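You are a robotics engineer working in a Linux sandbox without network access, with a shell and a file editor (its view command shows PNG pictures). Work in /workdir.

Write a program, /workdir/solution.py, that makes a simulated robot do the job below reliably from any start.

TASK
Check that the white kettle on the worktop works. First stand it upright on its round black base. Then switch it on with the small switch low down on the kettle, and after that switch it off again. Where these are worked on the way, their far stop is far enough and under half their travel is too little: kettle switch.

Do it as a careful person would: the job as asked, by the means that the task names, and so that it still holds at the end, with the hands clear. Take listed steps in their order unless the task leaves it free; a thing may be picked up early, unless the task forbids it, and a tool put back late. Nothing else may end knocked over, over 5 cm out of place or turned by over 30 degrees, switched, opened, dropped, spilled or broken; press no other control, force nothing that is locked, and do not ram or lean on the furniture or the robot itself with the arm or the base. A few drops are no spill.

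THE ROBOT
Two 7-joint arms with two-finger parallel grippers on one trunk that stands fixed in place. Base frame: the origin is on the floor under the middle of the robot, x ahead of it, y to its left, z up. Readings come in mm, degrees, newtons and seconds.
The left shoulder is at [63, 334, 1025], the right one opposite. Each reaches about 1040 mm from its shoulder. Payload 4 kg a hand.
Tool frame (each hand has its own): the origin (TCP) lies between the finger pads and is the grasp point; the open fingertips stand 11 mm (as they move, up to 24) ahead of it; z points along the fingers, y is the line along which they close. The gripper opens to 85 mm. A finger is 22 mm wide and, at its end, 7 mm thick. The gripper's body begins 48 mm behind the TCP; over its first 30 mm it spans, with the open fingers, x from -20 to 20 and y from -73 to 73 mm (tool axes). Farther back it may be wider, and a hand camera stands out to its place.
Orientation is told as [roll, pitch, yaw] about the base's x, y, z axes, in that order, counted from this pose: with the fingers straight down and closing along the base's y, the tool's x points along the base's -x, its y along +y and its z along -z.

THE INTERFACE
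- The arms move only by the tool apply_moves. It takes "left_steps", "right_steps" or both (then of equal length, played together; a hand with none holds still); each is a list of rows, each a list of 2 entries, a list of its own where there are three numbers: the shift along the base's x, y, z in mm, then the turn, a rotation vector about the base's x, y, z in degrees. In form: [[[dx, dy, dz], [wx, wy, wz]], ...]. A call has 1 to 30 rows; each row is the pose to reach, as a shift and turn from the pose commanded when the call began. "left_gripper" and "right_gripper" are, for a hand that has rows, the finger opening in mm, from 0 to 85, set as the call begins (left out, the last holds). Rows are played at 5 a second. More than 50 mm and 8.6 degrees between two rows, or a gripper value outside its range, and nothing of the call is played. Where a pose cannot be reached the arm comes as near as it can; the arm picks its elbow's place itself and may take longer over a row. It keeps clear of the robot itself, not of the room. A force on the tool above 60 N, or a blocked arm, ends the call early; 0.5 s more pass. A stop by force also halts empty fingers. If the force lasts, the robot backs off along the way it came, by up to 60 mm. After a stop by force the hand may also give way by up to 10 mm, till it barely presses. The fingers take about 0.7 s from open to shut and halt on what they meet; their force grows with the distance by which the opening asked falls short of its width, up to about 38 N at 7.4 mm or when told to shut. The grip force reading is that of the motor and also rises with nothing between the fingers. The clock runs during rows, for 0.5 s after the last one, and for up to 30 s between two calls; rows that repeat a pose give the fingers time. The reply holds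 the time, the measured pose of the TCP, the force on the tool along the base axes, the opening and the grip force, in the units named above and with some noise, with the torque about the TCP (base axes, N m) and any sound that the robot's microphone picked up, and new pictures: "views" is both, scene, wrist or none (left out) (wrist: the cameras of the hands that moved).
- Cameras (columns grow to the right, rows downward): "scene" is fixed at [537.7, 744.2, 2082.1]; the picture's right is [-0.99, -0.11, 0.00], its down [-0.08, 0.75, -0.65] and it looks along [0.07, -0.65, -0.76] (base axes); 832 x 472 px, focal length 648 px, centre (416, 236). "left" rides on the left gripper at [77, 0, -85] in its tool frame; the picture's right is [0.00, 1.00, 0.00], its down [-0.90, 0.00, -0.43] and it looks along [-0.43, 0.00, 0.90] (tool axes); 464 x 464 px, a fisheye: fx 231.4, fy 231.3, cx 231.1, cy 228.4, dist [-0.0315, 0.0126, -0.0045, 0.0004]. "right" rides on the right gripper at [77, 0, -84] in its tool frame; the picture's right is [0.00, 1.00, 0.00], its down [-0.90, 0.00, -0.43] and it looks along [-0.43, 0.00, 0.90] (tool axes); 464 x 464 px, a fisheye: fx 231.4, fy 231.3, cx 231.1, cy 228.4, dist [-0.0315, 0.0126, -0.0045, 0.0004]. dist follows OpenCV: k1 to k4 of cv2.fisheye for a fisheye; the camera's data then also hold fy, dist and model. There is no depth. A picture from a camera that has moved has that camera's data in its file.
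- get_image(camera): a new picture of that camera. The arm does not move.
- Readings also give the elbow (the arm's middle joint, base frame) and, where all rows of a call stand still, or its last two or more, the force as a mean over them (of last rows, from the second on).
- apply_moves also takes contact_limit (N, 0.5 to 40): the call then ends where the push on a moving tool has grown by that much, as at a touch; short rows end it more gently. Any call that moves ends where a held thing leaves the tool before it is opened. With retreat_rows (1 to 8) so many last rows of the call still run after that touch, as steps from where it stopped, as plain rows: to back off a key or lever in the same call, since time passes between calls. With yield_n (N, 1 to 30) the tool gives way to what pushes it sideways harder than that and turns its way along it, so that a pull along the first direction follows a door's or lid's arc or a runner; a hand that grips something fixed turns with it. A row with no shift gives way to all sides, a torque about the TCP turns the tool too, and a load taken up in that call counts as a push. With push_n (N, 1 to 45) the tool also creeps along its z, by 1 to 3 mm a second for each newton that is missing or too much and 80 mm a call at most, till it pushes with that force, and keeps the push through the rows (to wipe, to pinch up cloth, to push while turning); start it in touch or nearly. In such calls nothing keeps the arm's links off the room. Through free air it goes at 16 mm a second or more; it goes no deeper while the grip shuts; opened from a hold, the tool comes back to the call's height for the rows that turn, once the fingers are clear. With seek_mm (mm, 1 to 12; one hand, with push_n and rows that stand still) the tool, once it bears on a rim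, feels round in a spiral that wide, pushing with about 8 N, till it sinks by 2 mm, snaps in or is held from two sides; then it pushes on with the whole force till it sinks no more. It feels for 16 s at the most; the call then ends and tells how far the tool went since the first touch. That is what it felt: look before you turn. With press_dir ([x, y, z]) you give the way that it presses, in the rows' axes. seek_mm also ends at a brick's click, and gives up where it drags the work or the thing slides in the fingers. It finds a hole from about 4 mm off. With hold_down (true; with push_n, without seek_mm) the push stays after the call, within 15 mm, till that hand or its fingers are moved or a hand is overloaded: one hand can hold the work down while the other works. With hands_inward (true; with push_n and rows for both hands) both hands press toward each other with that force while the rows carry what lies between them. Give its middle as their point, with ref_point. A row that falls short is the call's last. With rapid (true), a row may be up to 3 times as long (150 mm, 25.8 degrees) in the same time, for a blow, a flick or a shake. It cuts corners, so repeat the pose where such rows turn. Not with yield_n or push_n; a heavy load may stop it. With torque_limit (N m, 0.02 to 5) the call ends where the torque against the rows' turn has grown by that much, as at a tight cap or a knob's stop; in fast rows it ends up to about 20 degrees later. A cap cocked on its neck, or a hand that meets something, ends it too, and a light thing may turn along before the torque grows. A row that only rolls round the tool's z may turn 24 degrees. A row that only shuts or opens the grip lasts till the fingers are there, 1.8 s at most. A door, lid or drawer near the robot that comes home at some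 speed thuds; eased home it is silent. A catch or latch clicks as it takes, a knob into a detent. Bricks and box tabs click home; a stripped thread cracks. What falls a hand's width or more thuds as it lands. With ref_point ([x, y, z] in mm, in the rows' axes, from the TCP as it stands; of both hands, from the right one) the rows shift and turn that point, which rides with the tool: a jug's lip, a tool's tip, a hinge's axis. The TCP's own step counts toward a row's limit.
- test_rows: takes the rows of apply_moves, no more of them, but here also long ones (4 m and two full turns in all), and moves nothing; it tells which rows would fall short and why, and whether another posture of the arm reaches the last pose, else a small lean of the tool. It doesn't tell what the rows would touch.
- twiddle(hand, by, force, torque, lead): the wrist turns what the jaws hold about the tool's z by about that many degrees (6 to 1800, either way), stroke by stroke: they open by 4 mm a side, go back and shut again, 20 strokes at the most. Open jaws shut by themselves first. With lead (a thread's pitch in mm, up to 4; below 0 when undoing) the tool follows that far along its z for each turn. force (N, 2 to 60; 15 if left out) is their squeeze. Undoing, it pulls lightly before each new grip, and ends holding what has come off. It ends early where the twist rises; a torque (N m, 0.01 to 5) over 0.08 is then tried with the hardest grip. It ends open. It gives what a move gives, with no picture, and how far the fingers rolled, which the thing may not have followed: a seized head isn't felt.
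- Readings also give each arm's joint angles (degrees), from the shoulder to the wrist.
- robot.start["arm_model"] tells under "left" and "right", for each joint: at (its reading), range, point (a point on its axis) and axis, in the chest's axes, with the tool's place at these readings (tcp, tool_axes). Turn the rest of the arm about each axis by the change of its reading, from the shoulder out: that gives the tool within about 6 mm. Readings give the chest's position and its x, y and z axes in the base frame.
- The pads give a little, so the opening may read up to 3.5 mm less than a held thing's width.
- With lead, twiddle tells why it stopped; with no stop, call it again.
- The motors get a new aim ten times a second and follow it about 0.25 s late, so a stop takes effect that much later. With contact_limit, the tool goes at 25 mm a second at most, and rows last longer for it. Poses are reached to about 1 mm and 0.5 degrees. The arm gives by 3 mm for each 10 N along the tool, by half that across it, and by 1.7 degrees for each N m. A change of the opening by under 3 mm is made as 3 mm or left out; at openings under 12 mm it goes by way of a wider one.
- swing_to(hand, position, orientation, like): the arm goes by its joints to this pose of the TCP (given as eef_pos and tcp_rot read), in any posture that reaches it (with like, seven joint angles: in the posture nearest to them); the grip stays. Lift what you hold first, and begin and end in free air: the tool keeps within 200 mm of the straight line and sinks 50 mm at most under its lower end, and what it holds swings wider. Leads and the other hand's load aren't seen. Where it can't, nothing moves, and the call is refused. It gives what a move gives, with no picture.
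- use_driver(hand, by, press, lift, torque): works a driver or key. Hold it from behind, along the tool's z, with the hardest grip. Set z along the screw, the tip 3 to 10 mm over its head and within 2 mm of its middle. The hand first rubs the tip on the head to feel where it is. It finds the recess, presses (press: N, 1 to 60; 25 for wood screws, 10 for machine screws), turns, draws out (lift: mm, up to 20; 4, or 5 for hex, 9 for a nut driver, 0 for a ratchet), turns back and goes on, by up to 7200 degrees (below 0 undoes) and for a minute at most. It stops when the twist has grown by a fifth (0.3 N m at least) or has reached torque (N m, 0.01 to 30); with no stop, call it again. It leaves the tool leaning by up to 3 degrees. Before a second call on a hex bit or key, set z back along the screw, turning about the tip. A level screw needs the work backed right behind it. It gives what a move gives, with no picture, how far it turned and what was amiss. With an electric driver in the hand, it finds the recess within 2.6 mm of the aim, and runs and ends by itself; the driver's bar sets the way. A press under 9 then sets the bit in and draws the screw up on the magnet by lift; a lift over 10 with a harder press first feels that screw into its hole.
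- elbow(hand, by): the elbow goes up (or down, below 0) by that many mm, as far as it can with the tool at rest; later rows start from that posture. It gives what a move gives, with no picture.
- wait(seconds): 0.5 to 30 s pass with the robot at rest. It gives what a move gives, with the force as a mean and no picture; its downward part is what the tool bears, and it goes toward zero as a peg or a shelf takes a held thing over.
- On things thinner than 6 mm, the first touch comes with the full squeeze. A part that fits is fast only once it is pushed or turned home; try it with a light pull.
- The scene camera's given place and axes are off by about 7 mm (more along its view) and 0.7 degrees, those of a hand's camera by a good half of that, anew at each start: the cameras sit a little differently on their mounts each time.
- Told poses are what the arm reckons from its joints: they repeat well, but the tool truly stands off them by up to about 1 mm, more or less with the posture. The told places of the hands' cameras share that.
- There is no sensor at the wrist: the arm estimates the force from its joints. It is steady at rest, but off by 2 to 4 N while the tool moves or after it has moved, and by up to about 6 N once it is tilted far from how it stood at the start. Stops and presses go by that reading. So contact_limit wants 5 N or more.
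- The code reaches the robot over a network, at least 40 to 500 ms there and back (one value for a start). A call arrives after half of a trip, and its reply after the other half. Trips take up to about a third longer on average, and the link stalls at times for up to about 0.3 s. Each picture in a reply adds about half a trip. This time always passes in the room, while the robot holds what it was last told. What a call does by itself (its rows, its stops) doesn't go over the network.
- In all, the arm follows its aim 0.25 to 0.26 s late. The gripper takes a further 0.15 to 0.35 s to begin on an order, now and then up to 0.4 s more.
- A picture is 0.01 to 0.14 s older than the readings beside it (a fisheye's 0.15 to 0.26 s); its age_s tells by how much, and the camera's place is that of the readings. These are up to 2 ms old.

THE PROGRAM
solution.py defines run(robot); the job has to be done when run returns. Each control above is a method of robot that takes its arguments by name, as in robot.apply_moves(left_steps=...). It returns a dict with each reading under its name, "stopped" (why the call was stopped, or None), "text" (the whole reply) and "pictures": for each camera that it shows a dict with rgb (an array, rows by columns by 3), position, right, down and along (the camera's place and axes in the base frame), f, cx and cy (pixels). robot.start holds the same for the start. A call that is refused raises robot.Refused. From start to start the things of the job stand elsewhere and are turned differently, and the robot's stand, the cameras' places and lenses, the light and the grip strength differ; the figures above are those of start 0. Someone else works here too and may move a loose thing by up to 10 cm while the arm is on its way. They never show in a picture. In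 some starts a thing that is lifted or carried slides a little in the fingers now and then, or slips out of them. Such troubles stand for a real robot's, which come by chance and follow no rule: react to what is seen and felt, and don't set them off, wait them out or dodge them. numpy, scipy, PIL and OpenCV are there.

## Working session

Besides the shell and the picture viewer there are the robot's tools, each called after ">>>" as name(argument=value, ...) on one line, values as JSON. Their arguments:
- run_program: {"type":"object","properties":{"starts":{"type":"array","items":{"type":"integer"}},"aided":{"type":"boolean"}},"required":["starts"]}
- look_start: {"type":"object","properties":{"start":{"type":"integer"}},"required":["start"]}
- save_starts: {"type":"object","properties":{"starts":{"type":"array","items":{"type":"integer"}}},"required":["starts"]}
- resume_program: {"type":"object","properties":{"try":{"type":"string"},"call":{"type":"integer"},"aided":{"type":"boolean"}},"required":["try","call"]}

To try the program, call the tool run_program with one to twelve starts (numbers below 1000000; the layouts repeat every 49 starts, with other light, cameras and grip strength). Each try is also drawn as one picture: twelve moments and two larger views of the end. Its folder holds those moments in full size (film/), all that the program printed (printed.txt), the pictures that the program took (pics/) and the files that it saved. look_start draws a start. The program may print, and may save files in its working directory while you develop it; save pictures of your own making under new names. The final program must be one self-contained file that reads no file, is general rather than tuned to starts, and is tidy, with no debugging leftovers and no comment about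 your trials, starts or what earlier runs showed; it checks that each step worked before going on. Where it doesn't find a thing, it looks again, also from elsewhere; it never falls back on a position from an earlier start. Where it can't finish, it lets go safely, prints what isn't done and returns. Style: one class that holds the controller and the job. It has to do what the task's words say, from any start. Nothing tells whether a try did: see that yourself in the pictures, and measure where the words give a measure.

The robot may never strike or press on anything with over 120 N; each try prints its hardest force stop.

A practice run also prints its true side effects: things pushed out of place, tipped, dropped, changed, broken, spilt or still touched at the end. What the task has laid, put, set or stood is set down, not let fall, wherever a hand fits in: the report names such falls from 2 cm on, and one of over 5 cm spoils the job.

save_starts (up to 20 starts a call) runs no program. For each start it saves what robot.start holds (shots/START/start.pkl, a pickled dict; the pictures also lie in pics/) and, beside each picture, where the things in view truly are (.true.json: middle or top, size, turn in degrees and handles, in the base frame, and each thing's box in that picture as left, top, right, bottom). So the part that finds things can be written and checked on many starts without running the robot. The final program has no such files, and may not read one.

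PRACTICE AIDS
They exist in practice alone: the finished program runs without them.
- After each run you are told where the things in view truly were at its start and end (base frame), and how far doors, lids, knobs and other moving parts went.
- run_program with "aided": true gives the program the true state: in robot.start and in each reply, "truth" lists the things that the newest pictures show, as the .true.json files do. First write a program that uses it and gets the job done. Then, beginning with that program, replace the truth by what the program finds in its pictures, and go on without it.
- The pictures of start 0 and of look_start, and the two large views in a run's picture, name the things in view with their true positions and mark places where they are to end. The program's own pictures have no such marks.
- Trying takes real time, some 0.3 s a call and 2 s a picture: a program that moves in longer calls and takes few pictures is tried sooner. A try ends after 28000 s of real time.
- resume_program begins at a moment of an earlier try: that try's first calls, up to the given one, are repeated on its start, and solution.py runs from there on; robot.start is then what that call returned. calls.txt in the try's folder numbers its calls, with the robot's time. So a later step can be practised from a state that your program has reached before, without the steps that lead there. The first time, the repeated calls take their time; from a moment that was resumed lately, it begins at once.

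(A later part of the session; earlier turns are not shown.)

>>> run_program(starts=[377951,835820,725985,990230,884388,777839,685704,969127,557787,32414,883168,490240])

```text
start 377951: the program ran to its end; ended at 315 s after 180 calls; force stops 0; side effects: none; picture: runs/039_start377951/film.png
truly, at the start (base frame, mm): kettle middle [506.0, 357.0, 1008.0], turned 51.0 degrees; kettle base top [658.0, 789.0, 927.0], turned 102.0 degrees; kettle switch middle [597.0, 315.0, 932.0], turned to -0.0 degrees (shut 0.0, open 14.0); kettle lid middle [488.0, 335.0, 1109.0], turned to -0.0 degrees (shut 0.0, open 82.0); mug middle [321.0, 574.0, 957.0], turned -154.0 degrees; toaster cancel button middle [720.0, 326.0, 948.0], slid to -0.0 (shut 0.0, open 2.0)
truly, at the end (base frame, mm): kettle middle [647.0, 760.0, 1031.0], turned -107.0 degrees; kettle switch middle [549.0, 764.0, 952.0], turned to 0.0 degrees (shut 0.0, open 14.0); kettle lid middle [653.0, 789.0, 1131.0], turned to -0.0 degrees (shut 0.0, open 82.0); mug middle [321.0, 574.0, 957.0], turned -154.0 degrees; kettle base plug middle [831.0, 747.0, 1080.0], turned -44.0 degrees; kettle base cord middle [708.0, 764.0, 950.0]; kettle base middle [658.0, 789.0, 921.0], turned -168.0 degrees
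truly, parts that move: kettle switch turns from 0 (shut) to 14 (open) degrees: -0 at the start, -0 to 14 on the way, 0 at the end; kettle lid turns from 0 (shut) to 82 (open) degrees: -0 at the start, -0 to -0 on the way, -0 at the end; toaster cancel button slides from 0 (shut) to 2 (open) mm: -0 at the start, -0 to -0 on the way, -0 at the end; toaster lever slides from 0 (shut) to 76 (open) mm: -0 at the start, -0 to -0 on the way, -0 at the end; toaster browning dial turns from 0 (shut) to 250 (open) degrees: 100 at the start, 100 to 100 on the way, 100 at the end; top pantry unit drawer slides from 0 (shut) to 475 (open) mm: 0 at the start, 0 to 0 on the way, 0 at the end; second pantry unit drawer slides from 0 (shut) to 475 (open) mm: 0 at the start, 0 to 0 on the way, 0 at the end
Setback: the kettle has slid in the fingers
The kettle stands on its base and has been switched on and off.

start 835820: the program ran to its end; ended at 229 s after 146 calls; force stops 0; side effects: none; picture: runs/039_start835820/film.png
truly, at the start (base frame, mm): kettle middle [567.0, -111.0, 1008.0], turned 82.0 degrees; kettle base top [898.0, 173.0, 927.0], turned 16.0 degrees; kettle switch middle [666.0, -100.0, 932.0], turned to -0.0 degrees (shut 0.0, open 14.0); kettle lid middle [563.0, -139.0, 1109.0], turned to -0.0 degrees (shut 0.0, open 82.0); mug middle [618.0, 192.0, 957.0], turned 155.0 degrees; toaster browning dial middle [664.0, -334.0, 948.0], turned to 100.0 degrees (shut 0.0, open 250.0)
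truly, at the end (base frame, mm): kettle middle [871.0, 168.0, 1024.0], turned -168.0 degrees; kettle switch middle [828.0, 257.0, 948.0], turned to 0.0 degrees (shut 0.0, open 14.0); kettle lid middle [898.0, 173.0, 1125.0], turned to -0.0 degrees (shut 0.0, open 82.0); mug middle [618.0, 192.0, 957.0], turned 155.0 degrees; toaster browning dial middle [664.0, -334.0, 948.0], turned to 100.0 degrees (shut 0.0, open 250.0); toaster lever middle [776.0, -314.0, 1036.0], slid to -0.0 (shut 0.0, open 76.0); kettle base middle [898.0, 173.0, 921.0], turned 106.0 degrees; kettle base cord middle [931.0, 33.0, 974.0]; tap spout middle [1000.0, 649.0, 1182.0], turned to 0.0 degrees (shut 0.0, open 60.0); toaster middle [807.0, -316.0, 1005.0], turned -95.0 degrees
truly, parts that move: kettle switch turns from 0 (shut) to 14 (open) degrees: -0 at the start, -0 to 14 on the way, 0 at the end; kettle lid turns from 0 (shut) to 82 (open) degrees: -0 at the start, -0 to -0 on the way, -0 at the end; toaster browning dial turns from 0 (shut) to 250 (open) degrees: 100 at the start, 100 to 100 on the way, 100 at the end; toaster lever slides from 0 (shut) to 76 (open) mm: -0 at the start, -0 to -0 on the way, -0 at the end; toaster cancel button slides from 0 (shut) to 2 (open) mm: -0 at the start, -0 to -0 on the way, -0 at the end; top pantry unit drawer slides from 0 (shut) to 475 (open) mm: 0 at the start, 0 to 0 on the way, 0 at the end; tap spout turns from 0 (shut) to 60 (open) degrees: 0 at the start, 0 to 0 on the way, 0 at the end; tap lever turns from 0 (shut) to 40 (open) degrees: -0 at the start, -0 to -0 on the way, -0 at the end
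The kettle stands on its base and has been switched on and off.

start 725985: the program ran to its end; ended at 265 s after 155 calls; force stops 0; side effects: none; picture: runs/039_start725985/film.png
truly, at the start (base frame, mm): kettle middle [628.0, -68.0, 1008.0], turned 2.0 degrees; kettle base top [881.0, 202.0, 927.0], turned 125.0 degrees; kettle switch middle [656.0, -163.0, 932.0], turned to -0.0 degrees (shut 0.0, open 14.0); kettle lid middle [600.0, -68.0, 1109.0], turned to -0.0 degrees (shut 0.0, open 82.0); mug middle [573.0, 220.0, 957.0], turned 164.0 degrees; toaster browning dial middle [699.0, -293.0, 948.0], turned to 100.0 degrees (shut 0.0, open 250.0); toaster lever middle [807.0, -255.0, 1036.0], slid to -0.0 (shut 0.0, open 76.0)
truly, at the end (base frame, mm): kettle middle [853.0, 189.0, 1024.0], turned -157.0 degrees; kettle switch middle [793.0, 268.0, 948.0], turned to 0.0 degrees (shut 0.0, open 14.0); kettle lid middle [879.0, 199.0, 1125.0], turned to -0.0 degrees (shut 0.0, open 82.0); mug middle [573.0, 220.0, 957.0], turned 164.0 degrees; toaster browning dial middle [699.0, -293.0, 948.0], turned to 100.0 degrees (shut 0.0, open 250.0); kettle base middle [881.0, 202.0, 921.0], turned -145.0 degrees; toaster lever middle [807.0, -255.0, 1036.0], slid to -0.0 (shut 0.0, open 76.0)
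truly, parts that move: kettle switch turns from 0 (shut) to 14 (open) degrees: -0 at the start, -0 to 14 on the way, 0 at the end; kettle lid turns from 0 (shut) to 82 (open) degrees: -0 at the start, -0 to -0 on the way, -0 at the end; toaster browning dial turns from 0 (shut) to 250 (open) degrees: 100 at the start, 100 to 100 on the way, 100 at the end; toaster lever slides from 0 (shut) to 76 (open) mm: -0 at the start, -0 to -0 on the way, -0 at the end; toaster cancel button slides from 0 (shut) to 2 (open) mm: -0 at the start, -0 to -0 on the way, -0 at the end; top pantry unit drawer slides from 0 (shut) to 475 (open) mm: 0 at the start, 0 to 0 on the way, 0 at the end; tap lever turns from 0 (shut) to 40 (open) degrees: -0 at the start, -0 to -0 on the way, -0 at the end
The kettle stands on its base and has been switched on and off.

start 990230: the program ran to its end; ended at 203 s after 141 calls; force stops 0; side effects: none; picture: runs/039_start990230/film.png
truly, at the start (base frame, mm): kettle middle [574.0, -63.0, 1008.0], turned -81.0 degrees; kettle base top [959.0, 238.0, 927.0], turned 172.0 degrees; kettle switch middle [482.0, -102.0, 932.0], turned to -0.0 degrees (shut 0.0, open 14.0); kettle lid middle [570.0, -36.0, 1109.0], turned to -0.0 degrees (shut 0.0, open 82.0); mug middle [607.0, 246.0, 957.0], turned 165.0 degrees; toaster cancel button middle [739.0, -205.0, 948.0], slid to -0.0 (shut 0.0, open 2.0); toaster browning dial middle [740.0, -265.0, 948.0], turned to 100.0 degrees (shut 0.0, open 250.0)
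truly, at the end (base frame, mm): kettle middle [932.0, 224.0, 1024.0], turned -151.0 degrees; kettle switch middle [865.0, 297.0, 948.0], turned to 0.0 degrees (shut 0.0, open 14.0); kettle lid middle [957.0, 237.0, 1125.0], turned to -0.0 degrees (shut 0.0, open 82.0); mug middle [607.0, 246.0, 957.0], turned 165.0 degrees; kettle base middle [959.0, 238.0, 921.0], turned -98.0 degrees; toaster browning dial middle [740.0, -265.0, 948.0], turned to 100.0 degrees (shut 0.0, open 250.0); toaster cancel button middle [739.0, -205.0, 948.0], slid to -0.0 (shut 0.0, open 2.0); kettle base cord middle [1085.0, 158.0, 999.0]
truly, parts that move: kettle switch turns from 0 (shut) to 14 (open) degrees: -0 at the start, -0 to 14 on the way, 0 at the end; kettle lid turns from 0 (shut) to 82 (open) degrees: -0 at the start, -0 to -0 on the way, -0 at the end; toaster cancel button slides from 0 (shut) to 2 (open) mm: -0 at the start, -0 to -0 on the way, -0 at the end; toaster browning dial turns from 0 (shut) to 250 (open) degrees: 100 at the start, 100 to 100 on the way, 100 at the end; toaster lever slides from 0 (shut) to 76 (open) mm: -0 at the start, -0 to -0 on the way, -0 at the end; top pantry unit drawer slides from 0 (shut) to 475 (open) mm: 0 at the start, 0 to 0 on the way, 0 at the end; tap spout turns from 0 (shut) to 60 (open) degrees: 0 at the start, 0 to 0 on the way, 0 at the end; tap lever turns from 0 (shut) to 40 (open) degrees: -0 at the start, -0 to -0 on the way, -0 at the end
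The kettle stands on its base and has been switched on and off.

start 884388: the program ran to its end; ended at 162 s after 105 calls; force stops 0; side effects: none; picture: runs/039_start884388/film.png
truly, at the start (base frame, mm): kettle middle [643.0, -110.0, 1008.0], turned 157.0 degrees; kettle base top [941.0, -114.0, 927.0], turned 123.0 degrees; kettle switch middle [659.0, -12.0, 932.0], turned to -0.0 degrees (shut 0.0, open 14.0); kettle lid middle [669.0, -122.0, 1109.0], turned to -0.0 degrees (shut 0.0, open 82.0); mug middle [665.0, 148.0, 957.0], turned 158.0 degrees
truly, at the end (base frame, mm): kettle middle [911.0, -125.0, 1024.0], turned -163.0 degrees; kettle switch middle [860.0, -40.0, 948.0], turned to 0.0 degrees (shut 0.0, open 14.0); kettle lid middle [938.0, -117.0, 1125.0], turned to -0.0 degrees (shut 0.0, open 82.0); mug middle [665.0, 148.0, 957.0], turned 158.0 degrees; kettle base plug middle [1133.0, -117.0, 1080.0], turned -92.0 degrees; kettle base middle [941.0, -114.0, 921.0], turned -147.0 degrees; toaster lever middle [850.0, -348.0, 1036.0], slid to -0.0 (shut 0.0, open 76.0); toaster browning dial middle [739.0, -375.0, 948.0], turned to 100.0 degrees (shut 0.0, open 250.0)
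truly, parts that move: kettle switch turns from 0 (shut) to 14 (open) degrees: -0 at the start, -0 to 14 on the way, 0 at the end; kettle lid turns from 0 (shut) to 82 (open) degrees: -0 at the start, -0 to -0 on the way, -0 at the end; toaster browning dial turns from 0 (shut) to 250 (open) degrees: 100 at the start, 100 to 100 on the way, 100 at the end; top pantry unit drawer slides from 0 (shut) to 475 (open) mm: 0 at the start, 0 to 0 on the way, 0 at the end; toaster lever slides from 0 (shut) to 76 (open) mm: -0 at the start, -0 to -0 on the way, -0 at the end; toaster cancel button slides from 0 (shut) to 2 (open) mm: -0 at the start, -0 to -0 on the way, -0 at the end; second pantry unit drawer slides from 0 (shut) to 475 (open) mm: 0 at the start, 0 to 0 on the way, 0 at the end
The kettle stands on its base and has been switched on and off.

start 777839: the program ran to its end; ended at 213 s after 127 calls; force stops 0; side effects: none; picture: runs/039_start777839/film.png
truly, at the start (base frame, mm): kettle middle [591.0, -2.0, 1008.0], turned -66.0 degrees; kettle base top [889.0, 53.0, 927.0], turned 107.0 degrees; kettle switch middle [512.0, -63.0, 932.0], turned to -0.0 degrees (shut 0.0, open 14.0); kettle lid middle [580.0, 24.0, 1109.0], turned to -0.0 degrees (shut 0.0, open 82.0); mug middle [576.0, 229.0, 957.0], turned 165.0 degrees; toaster cancel button middle [714.0, -220.0, 948.0], slid to -0.0 (shut 0.0, open 2.0); toaster browning dial middle [716.0, -280.0, 948.0], turned to 100.0 degrees (shut 0.0, open 250.0); toaster lever middle [822.0, -240.0, 1036.0], slid to -0.0 (shut 0.0, open 76.0)
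truly, at the end (base frame, mm): kettle middle [859.0, 51.0, 1024.0], turned -174.0 degrees; kettle switch middle [825.0, 144.0, 948.0], turned to 0.0 degrees (shut 0.0, open 14.0); kettle lid middle [887.0, 53.0, 1125.0], turned to -0.0 degrees (shut 0.0, open 82.0); mug middle [576.0, 229.0, 957.0], turned 165.0 degrees; kettle base plug middle [1074.0, 24.0, 1080.0], turned -85.0 degrees; kettle base middle [889.0, 53.0, 921.0], turned -163.0 degrees; toaster browning dial middle [716.0, -280.0, 948.0], turned to 100.0 degrees (shut 0.0, open 250.0); toaster cancel button middle [714.0, -220.0, 948.0], slid to -0.0 (shut 0.0, open 2.0); toaster lever middle [822.0, -240.0, 1036.0], slid to -0.0 (shut 0.0, open 76.0)
truly, parts that move: kettle switch turns from 0 (shut) to 14 (open) degrees: -0 at the start, -0 to 14 on the way, 0 at the end; kettle lid turns from 0 (shut) to 82 (open) degrees: -0 at the start, -0 to -0 on the way, -0 at the end; toaster cancel button slides from 0 (shut) to 2 (open) mm: -0 at the start, -0 to -0 on the way, -0 at the end; toaster browning dial turns from 0 (shut) to 250 (open) degrees: 100 at the start, 100 to 100 on the way, 100 at the end; toaster lever slides from 0 (shut) to 76 (open) mm: -0 at the start, -0 to -0 on the way, -0 at the end; top pantry unit drawer slides from 0 (shut) to 475 (open) mm: 0 at the start, 0 to 0 on the way, 0 at the end; second pantry unit drawer slides from 0 (shut) to 475 (open) mm: 0 at the start, 0 to 0 on the way, 0 at the end
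The kettle stands on its base and has been switched on and off.

start 685704: the program ran to its end; ended at 220 s after 142 calls; force stops 0; side effects: none; picture: runs/039_start685704/film.png
truly, at the start (base frame, mm): kettle middle [619.0, 38.0, 1008.0], turned -79.0 degrees; kettle base top [793.0, 311.0, 927.0], turned 97.0 degrees; kettle switch middle [528.0, -3.0, 932.0], turned to -0.0 degrees (shut 0.0, open 14.0); kettle lid middle [614.0, 66.0, 1109.0], turned to -0.0 degrees (shut 0.0, open 82.0); mug middle [611.0, 269.0, 957.0], turned 163.0 degrees
truly, at the end (base frame, mm): kettle middle [764.0, 317.0, 1024.0], turned 171.0 degrees; kettle lid middle [792.0, 312.0, 1125.0], turned to -0.0 degrees (shut 0.0, open 82.0); mug middle [611.0, 269.0, 957.0], turned 163.0 degrees; kettle base middle [793.0, 311.0, 921.0], turned -173.0 degrees; tap spout middle [921.0, 777.0, 1182.0], turned to 0.0 degrees (shut 0.0, open 60.0); toaster browning dial middle [733.0, -244.0, 948.0], turned to 100.0 degrees (shut 0.0, open 250.0)
truly, parts that move: kettle switch turns from 0 (shut) to 14 (open) degrees: -0 at the start, -0 to 14 on the way, 0 at the end; kettle lid turns from 0 (shut) to 82 (open) degrees: -0 at the start, -0 to -0 on the way, -0 at the end; toaster browning dial turns from 0 (shut) to 250 (open) degrees: 100 at the start, 100 to 100 on the way, 100 at the end; toaster lever slides from 0 (shut) to 76 (open) mm: -0 at the start, -0 to -0 on the way, -0 at the end; toaster cancel button slides from 0 (shut) to 2 (open) mm: -0 at the start, -0 to -0 on the way, -0 at the end; top pantry unit drawer slides from 0 (shut) to 475 (open) mm: 0 at the start, 0 to 0 on the way, 0 at the end; tap spout turns from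 0 (shut) to 60 (open) degrees: 0 at the start, 0 to 0 on the way, 0 at the end; tap lever turns from 0 (shut) to 40 (open) degrees: -0 at the start, -0 to -0 on the way, -0 at the end
The kettle stands on its base and has been switched on and off.

start 969127: the program ran to its end; ended at 260 s after 134 calls; force stops 0; side effects: none; picture: runs/039_start969127/film.png
truly, at the start (base frame, mm): kettle middle [641.0, -55.0, 1008.0], turned -80.0 degrees; kettle base top [956.0, 131.0, 930.0], turned -166.0 degrees; kettle switch middle [550.0, -96.0, 932.0], turned to -0.0 degrees (shut 0.0, open 14.0); kettle lid middle [637.0, -28.0, 1109.0], turned to -0.0 degrees (shut 0.0, open 82.0); mug middle [598.0, 207.0, 957.0], turned 164.0 degrees
truly, at the end (base frame, mm): kettle middle [923.0, 127.0, 1026.0], turned -159.0 degrees; kettle switch middle [869.0, 208.0, 947.0], turned to 0.0 degrees (shut 0.0, open 14.0); kettle lid middle [945.0, 137.0, 1128.0], turned to -0.0 degrees (shut 0.0, open 82.0); mug middle [598.0, 207.0, 957.0], turned 164.0 degrees; kettle base middle [958.0, 138.0, 925.0], turned -85.0 degrees; kettle base plug middle [1092.0, -5.0, 1080.0], turned -86.0 degrees
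truly, parts that move: kettle switch turns from 0 (shut) to 14 (open) degrees: -0 at the start, -0 to 14 on the way, 0 at the end; kettle lid turns from 0 (shut) to 82 (open) degrees: -0 at the start, -0 to -0 on the way, -0 at the end; toaster browning dial turns from 0 (shut) to 250 (open) degrees: 100 at the start, 100 to 100 on the way, 100 at the end; toaster lever slides from 0 (shut) to 76 (open) mm: -0 at the start, -0 to -0 on the way, -0 at the end; toaster cancel button slides from 0 (shut) to 2 (open) mm: -0 at the start, -0 to -0 on the way, -0 at the end; top pantry unit drawer slides from 0 (shut) to 475 (open) mm: 0 at the start, 0 to 0 on the way, 0 at the end; second pantry unit drawer slides from 0 (shut) to 475 (open) mm: 0 at the start, 0 to 0 on the way, 0 at the end
The kettle stands on its base and has been switched on and off.

start 557787: the program ran to its end; ended at 233 s after 127 calls; force stops 0; side effects: none; picture: runs/039_start557787/film.png
truly, at the start (base frame, mm): kettle middle [583.0, -119.0, 1008.0], turned 14.0 degrees; kettle base top [876.0, 52.0, 927.0], turned -16.0 degrees; kettle switch middle [630.0, -207.0, 932.0], turned to -0.0 degrees (shut 0.0, open 14.0); kettle lid middle [555.0, -125.0, 1109.0], turned to -0.0 degrees (shut 0.0, open 82.0); mug middle [595.0, 223.0, 957.0], turned 164.0 degrees
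truly, at the end (base frame, mm): kettle middle [845.0, 57.0, 1024.0], turned 174.0 degrees; kettle switch middle [831.0, 155.0, 948.0], turned to 0.0 degrees (shut 0.0, open 14.0); kettle lid middle [873.0, 53.0, 1125.0], turned to -0.0 degrees (shut 0.0, open 82.0); mug middle [595.0, 223.0, 957.0], turned 164.0 degrees; kettle base cord middle [959.0, 86.0, 955.0]; kettle base middle [876.0, 52.0, 921.0], turned 74.0 degrees; kettle base plug middle [1089.0, 9.0, 1080.0], turned -86.0 degrees; toaster browning dial middle [725.0, -289.0, 948.0], turned to 100.0 degrees (shut 0.0, open 250.0); toaster lever middle [832.0, -251.0, 1036.0], slid to -0.0 (shut 0.0, open 76.0)
truly, parts that move: kettle switch turns from 0 (shut) to 14 (open) degrees: -0 at the start, -0 to 14 on the way, 0 at the end; kettle lid turns from 0 (shut) to 82 (open) degrees: -0 at the start, -0 to -0 on the way, -0 at the end; toaster browning dial turns from 0 (shut) to 250 (open) degrees: 100 at the start, 100 to 100 on the way, 100 at the end; toaster lever slides from 0 (shut) to 76 (open) mm: -0 at the start, -0 to -0 on the way, -0 at the end; top pantry unit drawer slides from 0 (shut) to 475 (open) mm: 0 at the start, 0 to 0 on the way, 0 at the end; toaster cancel button slides from 0 (shut) to 2 (open) mm: -0 at the start, -0 to -0 on the way, -0 at the end; second pantry unit drawer slides from 0 (shut) to 475 (open) mm: 0 at the start, 0 to 0 on the way, 0 at the end
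The kettle stands on its base and has been switched on and off.

start 32414: the program ran to its end; ended at 562 s after 278 calls; force stops 0; side effects: none; picture: runs/039_start32414/film.png
truly, at the start (base frame, mm): kettle middle [676.0, -108.0, 1008.0], turned 2.0 degrees; kettle base top [961.0, 72.0, 927.0], turned -149.0 degrees; kettle switch middle [705.0, -204.0, 932.0], turned to -0.0 degrees (shut 0.0, open 14.0); kettle lid middle [648.0, -109.0, 1109.0], turned to -0.0 degrees (shut 0.0, open 82.0); mug middle [608.0, 178.0, 957.0], turned 161.0 degrees; toaster cancel button middle [710.0, -281.0, 948.0], slid to -0.0 (shut 0.0, open 2.0); toaster browning dial middle [707.0, -341.0, 948.0], turned to 100.0 degrees (shut 0.0, open 250.0)
truly, at the end (base frame, mm): kettle middle [747.0, -49.0, 1008.0], turned 145.0 degrees; kettle base top [961.0, 72.0, 927.0], turned -149.0 degrees; kettle switch middle [782.0, 44.0, 932.0], turned to 0.0 degrees (shut 0.0, open 14.0); kettle lid middle [770.0, -65.0, 1109.0], turned to -0.0 degrees (shut 0.0, open 82.0); mug middle [608.0, 178.0, 957.0], turned 161.0 degrees; toaster cancel button middle [710.0, -281.0, 948.0], slid to -0.0 (shut 0.0, open 2.0); toaster browning dial middle [707.0, -341.0, 948.0], turned to 100.0 degrees (shut 0.0, open 250.0); toaster lever middle [816.0, -309.0, 1036.0], slid to -0.0 (shut 0.0, open 76.0)
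truly, parts that move: kettle switch turns from 0 (shut) to 14 (open) degrees: -0 at the start, -0 to -0 on the way, 0 at the end; kettle lid turns from 0 (shut) to 82 (open) degrees: -0 at the start, -0 to -0 on the way, -0 at the end; toaster cancel button slides from 0 (shut) to 2 (open) mm: -0 at the start, -0 to -0 on the way, -0 at the end; toaster browning dial turns from 0 (shut) to 250 (open) degrees: 100 at the start, 100 to 100 on the way, 100 at the end; toaster lever slides from 0 (shut) to 76 (open) mm: -0 at the start, -0 to -0 on the way, -0 at the end; top pantry unit drawer slides from 0 (shut) to 475 (open) mm: 0 at the start, 0 to 0 on the way, 0 at the end; second pantry unit drawer slides from 0 (shut) to 475 (open) mm: 0 at the start, 0 to 0 on the way, 0 at the end; tap spout turns from 0 (shut) to 60 (open) degrees: 0 at the start, 0 to 0 on the way, 0 at the end
Setback: a thing has moved while the kettle was on its way
Setback: the kettle did not get where it was sent
Setback: the kettle did not get where it was sent
Setback: the kettle did not get where it was sent
Setback: the kettle has slid in the fingers
Setback: the kettle has slid in the fingers
Setback: a thing has moved while the kettle was on its way
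Setback: a thing has moved while the kettle was on its way
Not done: stand the kettle on its base, switch it on, switch it off

start 883168: the program ran to its end; ended at 256 s after 156 calls; force stops 0; side effects: none; picture: runs/039_start883168/film.png
truly, at the start (base frame, mm): kettle middle [626.0, -91.0, 1008.0], turned -4.0 degrees; kettle base top [849.0, 194.0, 927.0], turned -170.0 degrees; kettle switch middle [644.0, -189.0, 932.0], turned to -0.0 degrees (shut 0.0, open 14.0); kettle lid middle [598.0, -89.0, 1109.0], turned to -0.0 degrees (shut 0.0, open 82.0); mug middle [588.0, 207.0, 957.0], turned 162.0 degrees
truly, at the end (base frame, mm): kettle middle [818.0, 180.0, 1024.0], turned -163.0 degrees; kettle switch middle [766.0, 265.0, 948.0], turned to 0.0 degrees (shut 0.0, open 14.0); kettle lid middle [845.0, 188.0, 1125.0], turned to -0.0 degrees (shut 0.0, open 82.0); mug middle [588.0, 207.0, 957.0], turned 162.0 degrees; toaster browning dial middle [695.0, -310.0, 948.0], turned to 100.0 degrees (shut 0.0, open 250.0); toaster lever middle [803.0, -277.0, 1036.0], slid to -0.0 (shut 0.0, open 76.0); kettle base middle [849.0, 194.0, 921.0], turned -80.0 degrees
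truly, parts that move: kettle switch turns from 0 (shut) to 14 (open) degrees: -0 at the start, -0 to 14 on the way, 0 at the end; kettle lid turns from 0 (shut) to 82 (open) degrees: -0 at the start, -0 to -0 on the way, -0 at the end; toaster browning dial turns from 0 (shut) to 250 (open) degrees: 100 at the start, 100 to 100 on the way, 100 at the end; toaster lever slides from 0 (shut) to 76 (open) mm: -0 at the start, -0 to -0 on the way, -0 at the end; toaster cancel button slides from 0 (shut) to 2 (open) mm: -0 at the start, -0 to -0 on the way, -0 at the end; top pantry unit drawer slides from 0 (shut) to 475 (open) mm: 0 at the start, 0 to 0 on the way, 0 at the end; tap lever turns from 0 (shut) to 40 (open) degrees: -0 at the start, -0 to -0 on the way, -0 at the end
The kettle stands on its base and has been switched on and off.

start 490240: the program ran to its end; ended at 311 s after 176 calls; force stops 0; side effects: none; picture: runs/039_start490240/film.png
truly, at the start (base frame, mm): kettle middle [598.0, -1.0, 1008.0], turned 6.0 degrees; kettle base top [847.0, 238.0, 927.0], turned -4.0 degrees; kettle switch middle [632.0, -95.0, 932.0], turned to -0.0 degrees (shut 0.0, open 14.0); kettle lid middle [570.0, -4.0, 1109.0], turned to -0.0 degrees (shut 0.0, open 82.0); mug middle [593.0, 297.0, 957.0], turned 166.0 degrees; toaster cancel button middle [737.0, -150.0, 948.0], slid to -0.0 (shut 0.0, open 2.0)
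truly, at the end (base frame, mm): kettle middle [816.0, 229.0, 1028.0], turned -178.0 degrees; kettle switch middle [792.0, 330.0, 957.0], turned to 0.0 degrees (shut 0.0, open 14.0); kettle lid middle [840.0, 223.0, 1130.0], turned to -0.0 degrees (shut 0.0, open 82.0); mug middle [593.0, 297.0, 957.0], turned 166.0 degrees; kettle base middle [854.0, 236.0, 921.0], turned 84.0 degrees; kettle base cord middle [942.0, 193.0, 958.0]; toaster browning dial middle [740.0, -210.0, 948.0], turned to 100.0 degrees (shut 0.0, open 250.0)
truly, parts that move: kettle switch turns from 0 (shut) to 14 (open) degrees: -0 at the start, -0 to 14 on the way, 0 at the end; kettle lid turns from 0 (shut) to 82 (open) degrees: -0 at the start, -0 to -0 on the way, -0 at the end; toaster cancel button slides from 0 (shut) to 2 (open) mm: -0 at the start, -0 to -0 on the way, -0 at the end; toaster browning dial turns from 0 (shut) to 250 (open) degrees: 100 at the start, 100 to 100 on the way, 100 at the end; toaster lever slides from 0 (shut) to 76 (open) mm: -0 at the start, -0 to -0 on the way, -0 at the end; top pantry unit drawer slides from 0 (shut) to 475 (open) mm: 0 at the start, 0 to 0 on the way, 0 at the end; tap spout turns from 0 (shut) to 60 (open) degrees: 0 at the start, 0 to 0 on the way, 0 at the end; tap lever turns from 0 (shut) to 40 (open) degrees: -0 at the start, -0 to -0 on the way, -0 at the end
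Setback: the kettle has slid in the fingers
The kettle stands on its base and has been switched on and off.
```

```bash
cd /workdir && ls && ls runs* 2>/dev/null | tail -20; cat mk.sh; cat src/job.py
```

```text
__pycache__
dev
mk.sh
out
pics
runs
shots
solution.py
src
src_bak1
src_bak2
src_bak3
src_bak4
src_bak5
start0
037_start24
037_start989
038_start1019
038_start168
038_start269853
038_start40
038_start655159
038_start779820
039_start32414
039_start377951
039_start490240
039_start557787
039_start685704
039_start725985
039_start777839
039_start835820
039_start883168
039_start884388
039_start969127
039_start990230
#!/bin/sh
cd /workdir
if [ "$1" = final ]; then cat src/geo.py src/see.py src/plan.py src/job.py > solution.py
else cat src/geo.py src/see.py src/plan.py src/job.py dev/truth.py dev/debug.py > solution.py; fi
python3 -m py_compile solution.py


# ---------------------------------------------------------------- the job

class KettleCheck:
    """Drives the robot through the job. A step that goes wrong raises RuntimeError and is begun anew."""

    def __init__(self, robot):
        self.robot = robot
        self.state = dict(robot.start)
        self.chance = np.random.default_rng(0)
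        self.calibration = fresh_calibration()
        self.things, self.room, self.views = {}, {}, []
        self.seated, self.seatings, self.switch, self.has_been_on, self.clicks = False, 0, 0., False, 0
        self.holder, self.in_hand, self.firm_gap, self.level, self.route = None, None, 0., 0., []
        self.low, self.off_post = set(), set()

    # ------------------------------------------------------------ readings and moves

    def call(self, control, **arguments):
        reply = getattr(self.robot, control)(**arguments)
        self.state.update(reply)
        self.clicks += any('heard' in row and 'click' in row for row in reply['text'].splitlines())
        return reply

    def reading(self, hand, name):
        return np.array(self.state[f'{hand}_{name}'])

    def tool(self, hand):
        T = shift(*self.reading(hand, 'eef_pos'))
        T[:3, :3] = Rotation.from_euler('xyz', self.reading(hand, 'tcp_rot'), degrees=True).as_matrix() @ TOOL_DOWN
        return T

    def swivel(self, hand):
        return swivel_of(hand, self.reading(hand, 'joint angles'))

    def arm(self, hand):
        return arm_balls(hand, self.tool(hand), self.reading(hand, 'elbow'), self.reading(hand, 'finger_gap'))

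    def world(self):
        return {**self.things, **self.room}

    def follow(self, hand, poses, step=32., **options):
        """Moves the tool through the poses. Tells whether it got through without being stopped."""
        poses = route([self.tool(hand), *poses], step, 6.5)[1:]
        for first in range(0, len(poses), 30):
            rows = [np.array(offset(self.tool(hand), pose)).tolist() for pose in poses[first:first + 30]]
            if self.call('apply_moves', **{hand + '_steps': rows}, **options)['stopped']:
                return False
        return True

    def reach(self, hand, poses, **options):
        """Moves the empty hand through the poses, and makes sure that it has arrived."""
        arrived = self.follow(hand, poses, **options)
        if not arrived or np.linalg.norm(offset(self.tool(hand), poses[-1])) > 6:
            raise RuntimeError(f'the {hand} hand did not get where it was sent')

    def grip(self, hand, gap):
        self.call('apply_moves', **{hand + '_steps': [[[0, 0, 0], [0, 0, 0]]] * 3, hand + '_gripper': gap})
        return float(self.reading(hand, 'finger_gap'))

    def swing_to(self, hand, T, joints):
        if self.call('swing_to', hand=hand, position=T[:3, 3].tolist(), orientation=told_angles(T),
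                     like=joints.tolist())['stopped']:
            raise RuntimeError(f'the {hand} arm was stopped on its way')

    def swing(self, hand, goal):
        """Takes an arm through free air to a posture."""
        for attempt in range(8):
            start = self.reading(hand, 'joint angles')
            if abs(start - goal).max() < 3:
                return
            legs = plan_swings(hand, start, goal, self.world(), self.arm(OTHER[hand]), self.chance, attempt == 0)
            if legs:
                with contextlib.suppress(self.robot.Refused):
                    for joints in legs:
                        self.swing_to(hand, arm_pose(hand, joints)[0], joints)
                    return
        raise RuntimeError(f'the {hand} arm finds no free way')

    def steer_elbow(self, hand, swivel):
        """Swings the elbow about the resting hand in short steps. The robot keeps it more upright than asked."""
        T, asked = self.tool(hand), self.swivel(hand) + 4 * np.sign(swivel)
        for _ in range(3):
            joints, missing = self.reading(hand, 'joint angles'), swivel - self.swivel(hand)
            asked += np.clip(missing, -15, 15)
            likes = np.array([solve_arm(hand, T, asked, flip)[0] for flip in (1, -1)])
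            like = likes[abs(likes - joints).max(1).argmin()]
            if abs(missing) < 5 or joint_room(like) < 2 or abs(like - joints).max() > 45:
                return
            with contextlib.suppress(self.robot.Refused):
                self.swing_to(hand, T, like)
                self.level = T[2, 3]

    def park(self, hand, keep_off, choice=0):
        """Takes an arm to a place from where it sees the things and keeps off the given spheres."""
        seen = [self.things[name][:3, 3] for name in ('kettle', 'base') if name in self.things]
        target = np.mean(seen, 0) if seen else np.array([750., 0., WORKTOP])
        keep_off = np.concatenate([keep_off, self.arm(OTHER[hand])])
        postures = lookouts(hand, target, self.world(), keep_off)
        self.swing(hand, postures[choice % len(postures)])
        if self.reading(hand, 'finger_gap') < 84:
            self.grip(hand, 85)

    def stage(self, hand, postures):
        """Clears the other arm out of the way of a run of postures, and takes this arm to the first of them."""
        swept = arm_balls(hand, *arm_pose(hand, postures[::2])[:2], OPEN).reshape(-1, 4)
        if arm_room(self.arm(OTHER[hand]), {}, swept) < 50 or OTHER[hand] in self.off_post:
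            self.park(OTHER[hand], swept)
            self.off_post.discard(OTHER[hand])
        self.off_post.add(hand)
        self.swing(hand, postures[0])
        self.steer_elbow(hand, swivel_of(hand, postures[0]))

    def withdraw(self, hand):
        """Lets go, backs the hand off until it is seen to be free of the kettle, and takes it up out of the things."""
        for gap in (OPEN, 85, 85):
            is_open = self.reading(hand, 'finger_gap') > OPEN - 5
            if is_open and clearance(self.world(), way_up(hand, self.tool(hand))[1:], OPEN_HAND).min() > 0:
                break
            self.grip(hand, gap)
            backs = (45, 70, 20)
            ways = [way_out(hand, self.tool(hand), back)[2:] for back in backs]
            back = backs[np.argmax([clearance(self.world(), way, OPEN_HAND).min(initial=3) for way in ways])]
            self.follow(hand, [self.tool(hand) @ shift(z=-back)], 15., contact_limit=20)
            with contextlib.suppress(RuntimeError):
                self.look()
        self.follow(hand, way_up(hand, self.tool(hand))[1:], contact_limit=25)
        self.low.discard(hand)

    # ------------------------------------------------------------ looking

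    def take_views(self, pictures):
        body = np.concatenate([self.arm(hand) for hand in HANDS] + [SHOULDER_BALLS])
        self.views = [make_view(camera, picture, self.calibration['mounts'][CAMERAS.index(camera)], body)
                      for camera, picture in pictures.items()]
        for view in self.views:
            if view['camera'] in HANDS and self.reading(view['camera'], 'finger_gap') > 84:
                view['open hand'] = self.tool(view['camera'])

    def is_over_base(self, pose, reach):
        return 'base' in self.things and np.linalg.norm((pose - self.things['base'])[:2, 3]) < reach

    def fit_things(self, covered):
        """Fits the kettle and the base to the views.

        A kettle that stands level on the worktop keeps to that, and a covered base lies as it was last seen to.
        """
        things = dict(self.things)
        freedom = {name: LOOSE[name] for name in LOOSE if name in things}
        if covered:
            freedom['base'] = (0.3, 0.1)
        kettle = things.get('kettle')
        if kettle is not None and not self.holder and abs(kettle[2, 3] - WORKTOP) < 6 and tilt_of(kettle) < 2.5:
            things['kettle'], freedom['kettle'] = standing(*kettle[:2, 3], yaw_of(kettle)), (1.5, 0.7)
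        return fit(self.views, things, self.calibration, freedom, self.switch)

    def track(self, slack):
        """Brings the kettle and the base up to date with the views. Gives the quality of their fits."""
        covered = 'kettle' in self.things and self.is_over_base(self.things['kettle'], 150)
        doubt = {'kettle': FAIR_FIT, 'base': GOOD_FIT if covered else FAIR_FIT}
        things, calibration, quality = self.fit_things(covered)
        for name in LOOSE:
            if quality.get(name, 0) < GOOD_FIT:
                if name == 'kettle' and self.holder:
                    slips = self.tool(self.holder) @ shift(SLIPS[:, 0]) @ turn('y', SLIPS[:, 1]) @ self.in_hand
                    pose, found = best_fit(self.views, name, slips, self.things, self.calibration)
                else:
                    pose, found = find(self.views, name, self.things, self.calibration, slack)
                if found > max(quality.get(name, 0) + 0.05, doubt[name] if name in self.things else 0.4):
                    self.things[name] = pose
                    things, calibration, quality = self.fit_things(covered)
        self.things.update({name: things[name] for name in quality if quality[name] > doubt[name]})
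        if quality and min(quality.values()) > FAIR_FIT:
            self.calibration = calibration
        return quality

    def spot_obstacles(self, slack, afresh):
        """Finds the toaster and the mug. Each stays where it was seen unless it shows clearly better elsewhere."""
        for name in ('toaster', 'mug'):
            old = None if afresh else self.things.get(name)
            areas = [WORK_AREA] if old is None else [old[:2, 3:] + (-reach, reach + 1) for reach in (290, 160)]
            others = without(self.things, name, 'base')
            (pose, score), *here = (search(self.views, name, others, slack, area)[0] for area in areas)
            if score > max([0.24] + [score_here + 0.08 for _, score_here in here]):
                self.things[name] = pose

    def look(self, afresh=False):
        """Takes a picture with each camera and finds the things in them."""
        self.take_views({camera: self.call('get_image', camera=camera)['pictures'][camera] for camera in CAMERAS})
        if self.holder:
            self.things['kettle'] = self.tool(self.holder) @ self.in_hand
        slack = {'scene': 10 if afresh else 5, 'left': 5, 'right': 5}
        quality = self.track(slack)
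        if self.holder:
            self.in_hand = np.linalg.inv(self.tool(self.holder)) @ self.things['kettle']
            self.check_hold()
        self.spot_obstacles(slack, afresh)
        if quality.get('kettle', 0) < FAIR_FIT:
            raise RuntimeError('the kettle is not to be seen')
        self.seated = self.is_seated(2 * self.seated + 2 * (self.seatings > 1))
        return quality

    def glance(self):
        """Finds what the pictures of the start show, so that the arms can move."""
        self.take_views(self.state['pictures'])
        slack = {'scene': 15, 'left': 5, 'right': 5}
        self.track(slack)
        self.spot_obstacles(slack, True)
        self.room = room_of(self.things)

    def survey(self):
        """Looks from the hands' lookouts, and from other ones until the kettle and the base are found."""
        for choice in range(4):
            for hand in HANDS:
                self.park(hand, np.zeros((0, 4)), choice)
            self.off_post = set()
            try:
                if self.look(afresh=True).get('base', 0) > FAIR_FIT:
                    self.room = room_of(self.things)
                    return
            except RuntimeError:
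                continue
        raise RuntimeError('the kettle and its base were not both found')

    def has_moved(self, before, slack=12):
        """Whether any of the things stands clearly elsewhere than before."""
        moves = {name: offset(before[name], self.things[name]) for name in before}
        return (np.linalg.norm(moves['kettle'][1]) > 5 or len(before) < len(self.things)
                or any(np.linalg.norm(moved) > (slack if name in LOOSE else 25) for name, (moved, _) in moves.items()))

    def approach(self, plan):
        """Brings the open fingers round a part of the kettle. Gives up where things have moved since the plan."""
        hand, planned = plan['hand'], dict(self.things)
        grasp = switch_grasp(self.switch, plan['dip']) if plan['do'] == 'switch' else plan['grasp']
        self.stage(hand, plan['postures'])
        self.look()
        if self.has_moved(planned):
            return False
        self.low.add(hand)
        self.reach(hand, way_up(hand, self.things['kettle'] @ grasp @ shift(z=-45))[::-1],
                   contact_limit=10, **{hand + '_gripper': OPEN})
        self.look()
        return not self.has_moved(planned)

    def take(self, hand, grasp, width, what):
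        """Puts the fingers round a part of the kettle and shuts them."""
        target = self.things['kettle'] @ grasp
        self.reach(hand, [target @ shift(z=-40), target], contact_limit=10)
        if not -4 < self.grip(hand, 0) - width < 8:
            raise RuntimeError(f'the fingers did not close on {what}')

    # ------------------------------------------------------------ standing the kettle on its base

    def is_seated(self, slack):
        """Whether the kettle stands upright in the middle of its base. The cord may lie between them."""
        if not self.things.keys() >= LOOSE.keys():
            return False
        moved = (self.things['kettle'] - seat_of(self.things['base'], 0))[:3, 3]
        return max(np.hypot(*moved[:2]), abs(moved[2] - 3)) < 8 + slack and tilt_of(self.things['kettle']) < 6 + slack

    def turn_kettle(self, plan):
        hand, angle = plan['hand'], plan['angle']
        self.take(hand, plan['grasp'], 2 * HANDLE_RADIUS, 'the handle')
        axis, begun = shift(*self.things['kettle'][:3, 3]), self.tool(hand)
        turns = axis @ turn('z', np.linspace(0, angle, int(abs(angle) / 4) + 2)[1:]) @ np.linalg.inv(axis)
        self.follow(hand, turns @ begun, contact_limit=20)
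        self.things['kettle'] = self.tool(hand) @ np.linalg.inv(begun) @ self.things['kettle']

    def hang(self, pose):
        """Moves the held kettle to a pose, and makes sure that it is still held and has got there.

        Heights count from the one last asked for, since the arm may sag.
        """
        hand, target = self.holder, pose @ np.linalg.inv(self.in_hand)
        arrived = self.follow(hand, [shift(z=self.tool(hand)[2, 3] - self.level) @ target], 16.)
        self.level = (target if arrived else self.tool(hand))[2, 3]
        self.things['kettle'] = self.tool(hand) @ self.in_hand
        self.check_hold()
        short = (pose - self.things['kettle'])[:3, 3]
        if not arrived or np.hypot(*short[:2]) > 8 or (short[2] > 15 and not self.is_over_base(pose, 100)):
            raise RuntimeError('the kettle did not get where it was sent')

    def check_hold(self):
        """Makes sure that the kettle sits in the fingers as it was taken. A slide also pries them a little apart."""
        parted = self.reading(self.holder, 'finger_gap') - self.firm_gap
        if parted < -7:
            self.holder = None
            raise RuntimeError('the kettle slipped out of the fingers')
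        sunk = (np.linalg.inv(self.in_hand) - CARRY_GRASP)[2, 3]
        if parted > 0.6 or sunk > 7 or tilt_of(CARRY_GRASP @ self.in_hand) > 3.5:
            raise RuntimeError('the kettle has slid in the fingers')

    def carry_step(self, pose, swivel):
        """Takes the held kettle on to a pose, with the elbow set so that it drifts through that swivel half way."""
        hand = self.holder
        path = np.array([self.tool(hand), pose @ np.linalg.inv(self.in_hand)])
        drift = np.diff(swivel_of(hand, track_arm(hand, self.reading(hand, 'joint angles')[None], path)[0]))[0]
        self.steer_elbow(hand, swivel - drift / 2)
        self.hang(pose)

    def carry_kettle(self, plan):
        hand, poses, swivels, planned = plan['hand'], plan['route'], plan['swivels'], dict(self.things)
        self.steer_elbow(hand, swivels[0])
        self.take(hand, CARRY_GRASP, 2 * HANDLE_RADIUS, 'the handle')
        self.holder, self.route, self.has_been_on = hand, poses, False
        self.level, self.firm_gap = self.tool(hand)[2, 3], self.reading(hand, 'finger_gap')
        self.in_hand = np.linalg.inv(self.tool(hand)) @ self.things['kettle']
        self.hang(poses[0])
        load = self.reading(hand, 'wrist_force')[2]
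        for i in range(1, len(poses)):
            if i % 3 == 1 or abs(self.reading(hand, 'wrist_force')[2] - load) > 4:
                self.look()
            if self.has_moved({**planned, 'kettle': self.things['kettle']}, 30):
                raise RuntimeError('a thing has moved while the kettle was on its way')
            self.carry_step(poses[i], swivels[i - 1:i + 1].mean())
        self.steer_elbow(hand, swivels[-1])
        if plan['onto base']:
            self.centre_kettle(yaw_of(poses[-1]))
            self.seatings += 1
        self.set_down()

    def centre_kettle(self, yaw):
        """Brings the held kettle level and close over the middle of its base, unless the arm has let it sink there.

        It goes sideways only higher up, as it would drag the base along by the cord.
        """
        for tolerance in (0, 2.5, 3.5, 5, 7):
            self.look()
            kettle, base = self.things['kettle'], self.things['base']
            close = shift(z=18) @ seat_of(base, yaw)
            aside, askew = np.linalg.norm(np.array(offset(kettle, close))[:, :2], axis=1)
            if self.seated or max(aside, askew) < tolerance:
                return
            if aside > 45:
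                break
            for pose in (lifted_from(kettle, base), lifted_from(close, base), close):
                self.hang(pose)
        raise RuntimeError('the kettle does not come to rest over its base')

    def take_aside(self):
        """Takes the held kettle straight to where it can stand: the base's middle if near, else off the base."""
        here = self.tool(self.holder) @ np.linalg.inv(CARRY_GRASP)
        places = [self.route[0]] + [pose for pose in self.route if not self.is_over_base(pose, OFF_BASE)]
        pose = min(places, key=lambda pose: np.linalg.norm(offset(here, pose)))
        if self.is_over_base(here, 60):
            pose = seat_of(self.things['base'], yaw_of(here))
        target = pose @ CARRY_GRASP
        self.hang(shift(z=self.level - target[2, 3]) @ target @ self.in_hand)

    def set_down(self):
        """Lowers the held kettle until it stands. One that hangs askew is then rocked upright over its lowest edge."""
        hand = self.holder
        self.follow(hand, [shift(z=WORKTOP - 20 - self.things['kettle'][2, 3]) @ self.tool(hand)], 3., contact_limit=9)
        with contextlib.suppress(RuntimeError):
            self.look()
        kettle, is_held, self.holder = self.things['kettle'], self.holder, None
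        if is_held and tilt_of(kettle) > 5:
            lever = local(kettle, self.tool(hand)[:3, 3]) - KETTLE_FOOT[place(kettle, KETTLE_FOOT)[:, 2].argmin()]
            rocked = (turn('z', yaw_of(kettle)) - kettle)[:3, :3] @ lever
            self.follow(hand, [shift(*rocked) @ self.tool(hand)], 4., contact_limit=15)
            self.things['kettle'] = standing(*kettle[:2, 3], yaw_of(kettle), SEAT * self.is_over_base(kettle, 60))

    # ------------------------------------------------------------ the switch

    def read_switch(self, hand):
        """Looks whether the switch's lamp is lit, and which way its paddle stands."""
        lit = lamp_glow(self.views[CAMERAS.index(hand)], self.things['kettle']) > 0.35
        down, up = (switch_match(self.views, self.things, angle) for angle in (SWITCH_TRAVEL, 0.))
        self.switch = SWITCH_TRAVEL if lit or down > up + 0.2 else 0.
        self.has_been_on = self.has_been_on or lit

    def flip(self, hand, dip):
        """Pinches the paddle and turns it about its pivot to its other stop."""
        goal = SWITCH_TRAVEL - self.switch
        self.take(hand, switch_grasp(self.switch, dip), 25.5, 'the switch')
        pivot, clicks = self.things['kettle'] @ switch_frame(0), self.clicks
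        way, force = np.sign(goal - self.switch), self.reading(hand, 'wrist_force')
        for angle in (4, 4, 3, 3, 2, 2, 2, 2, 2, 2):
            self.follow(hand, [pivot @ turn('y', way * angle) @ np.linalg.inv(pivot) @ self.tool(hand)])
            if self.clicks > clicks or way * (self.reading(hand, 'wrist_force') - force)[2] > 12:
                break
        self.grip(hand, OPEN)
        self.follow(hand, [self.things['kettle'] @ switch_grasp(goal, dip) @ shift(z=-45)])
        if self.clicks > clicks:
            self.switch = goal
        self.look()
        self.read_switch(hand)
        if self.switch != goal or not self.has_been_on:
            raise RuntimeError('the kettle did not go ' + ('on' if goal else 'off'))

    def work_switch(self, plan):
        self.read_switch(plan['hand'])
        while self.seated and (self.switch or not self.has_been_on):
            self.flip(plan['hand'], plan['dip'])

    # ------------------------------------------------------------ the whole job

    def left_to_do(self):
        steps = {'stand the kettle on its base': not self.seated, 'switch it on': not self.has_been_on,
                 'switch it off': self.switch or not self.has_been_on}
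        return [step for step, is_open in steps.items() if is_open]

    def advance(self):
        """Plans the next step from what is seen, takes it, and looks at what has come of it."""
        plan = plan_next(self.world(), self.seated)
        if not plan:
            raise RuntimeError('the hands find no way to reach the kettle')
        if self.approach(plan):
            {'turn': self.turn_kettle, 'carry': self.carry_kettle, 'switch': self.work_switch}[plan['do']](plan)
        if self.low:
            self.let_go()
            self.look()

    def let_go(self):
        """Puts down what is held, and takes the hands up out of the things."""
        if self.holder:
            with contextlib.suppress(RuntimeError):
                self.take_aside()
        if self.holder:
            self.set_down()
        for hand in list(self.low):
            self.withdraw(hand)

    def run(self):
        self.glance()
        lost, setbacks = True, 0
        for _ in range(30):
            try:
                if lost:
                    self.survey()
                lost = False
                if not self.left_to_do():
                    print('The kettle stands on its base and has been switched on and off.')
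                    return
                self.advance()
            except (RuntimeError, self.robot.Refused) as trouble:
                print('Setback:', trouble)
                self.let_go()
                lost, setbacks = True, setbacks + 1
                if setbacks > 7:
                    break
        print('Not done:', ', '.join(self.left_to_do()))


def run(robot):
    KettleCheck(robot).run()
```

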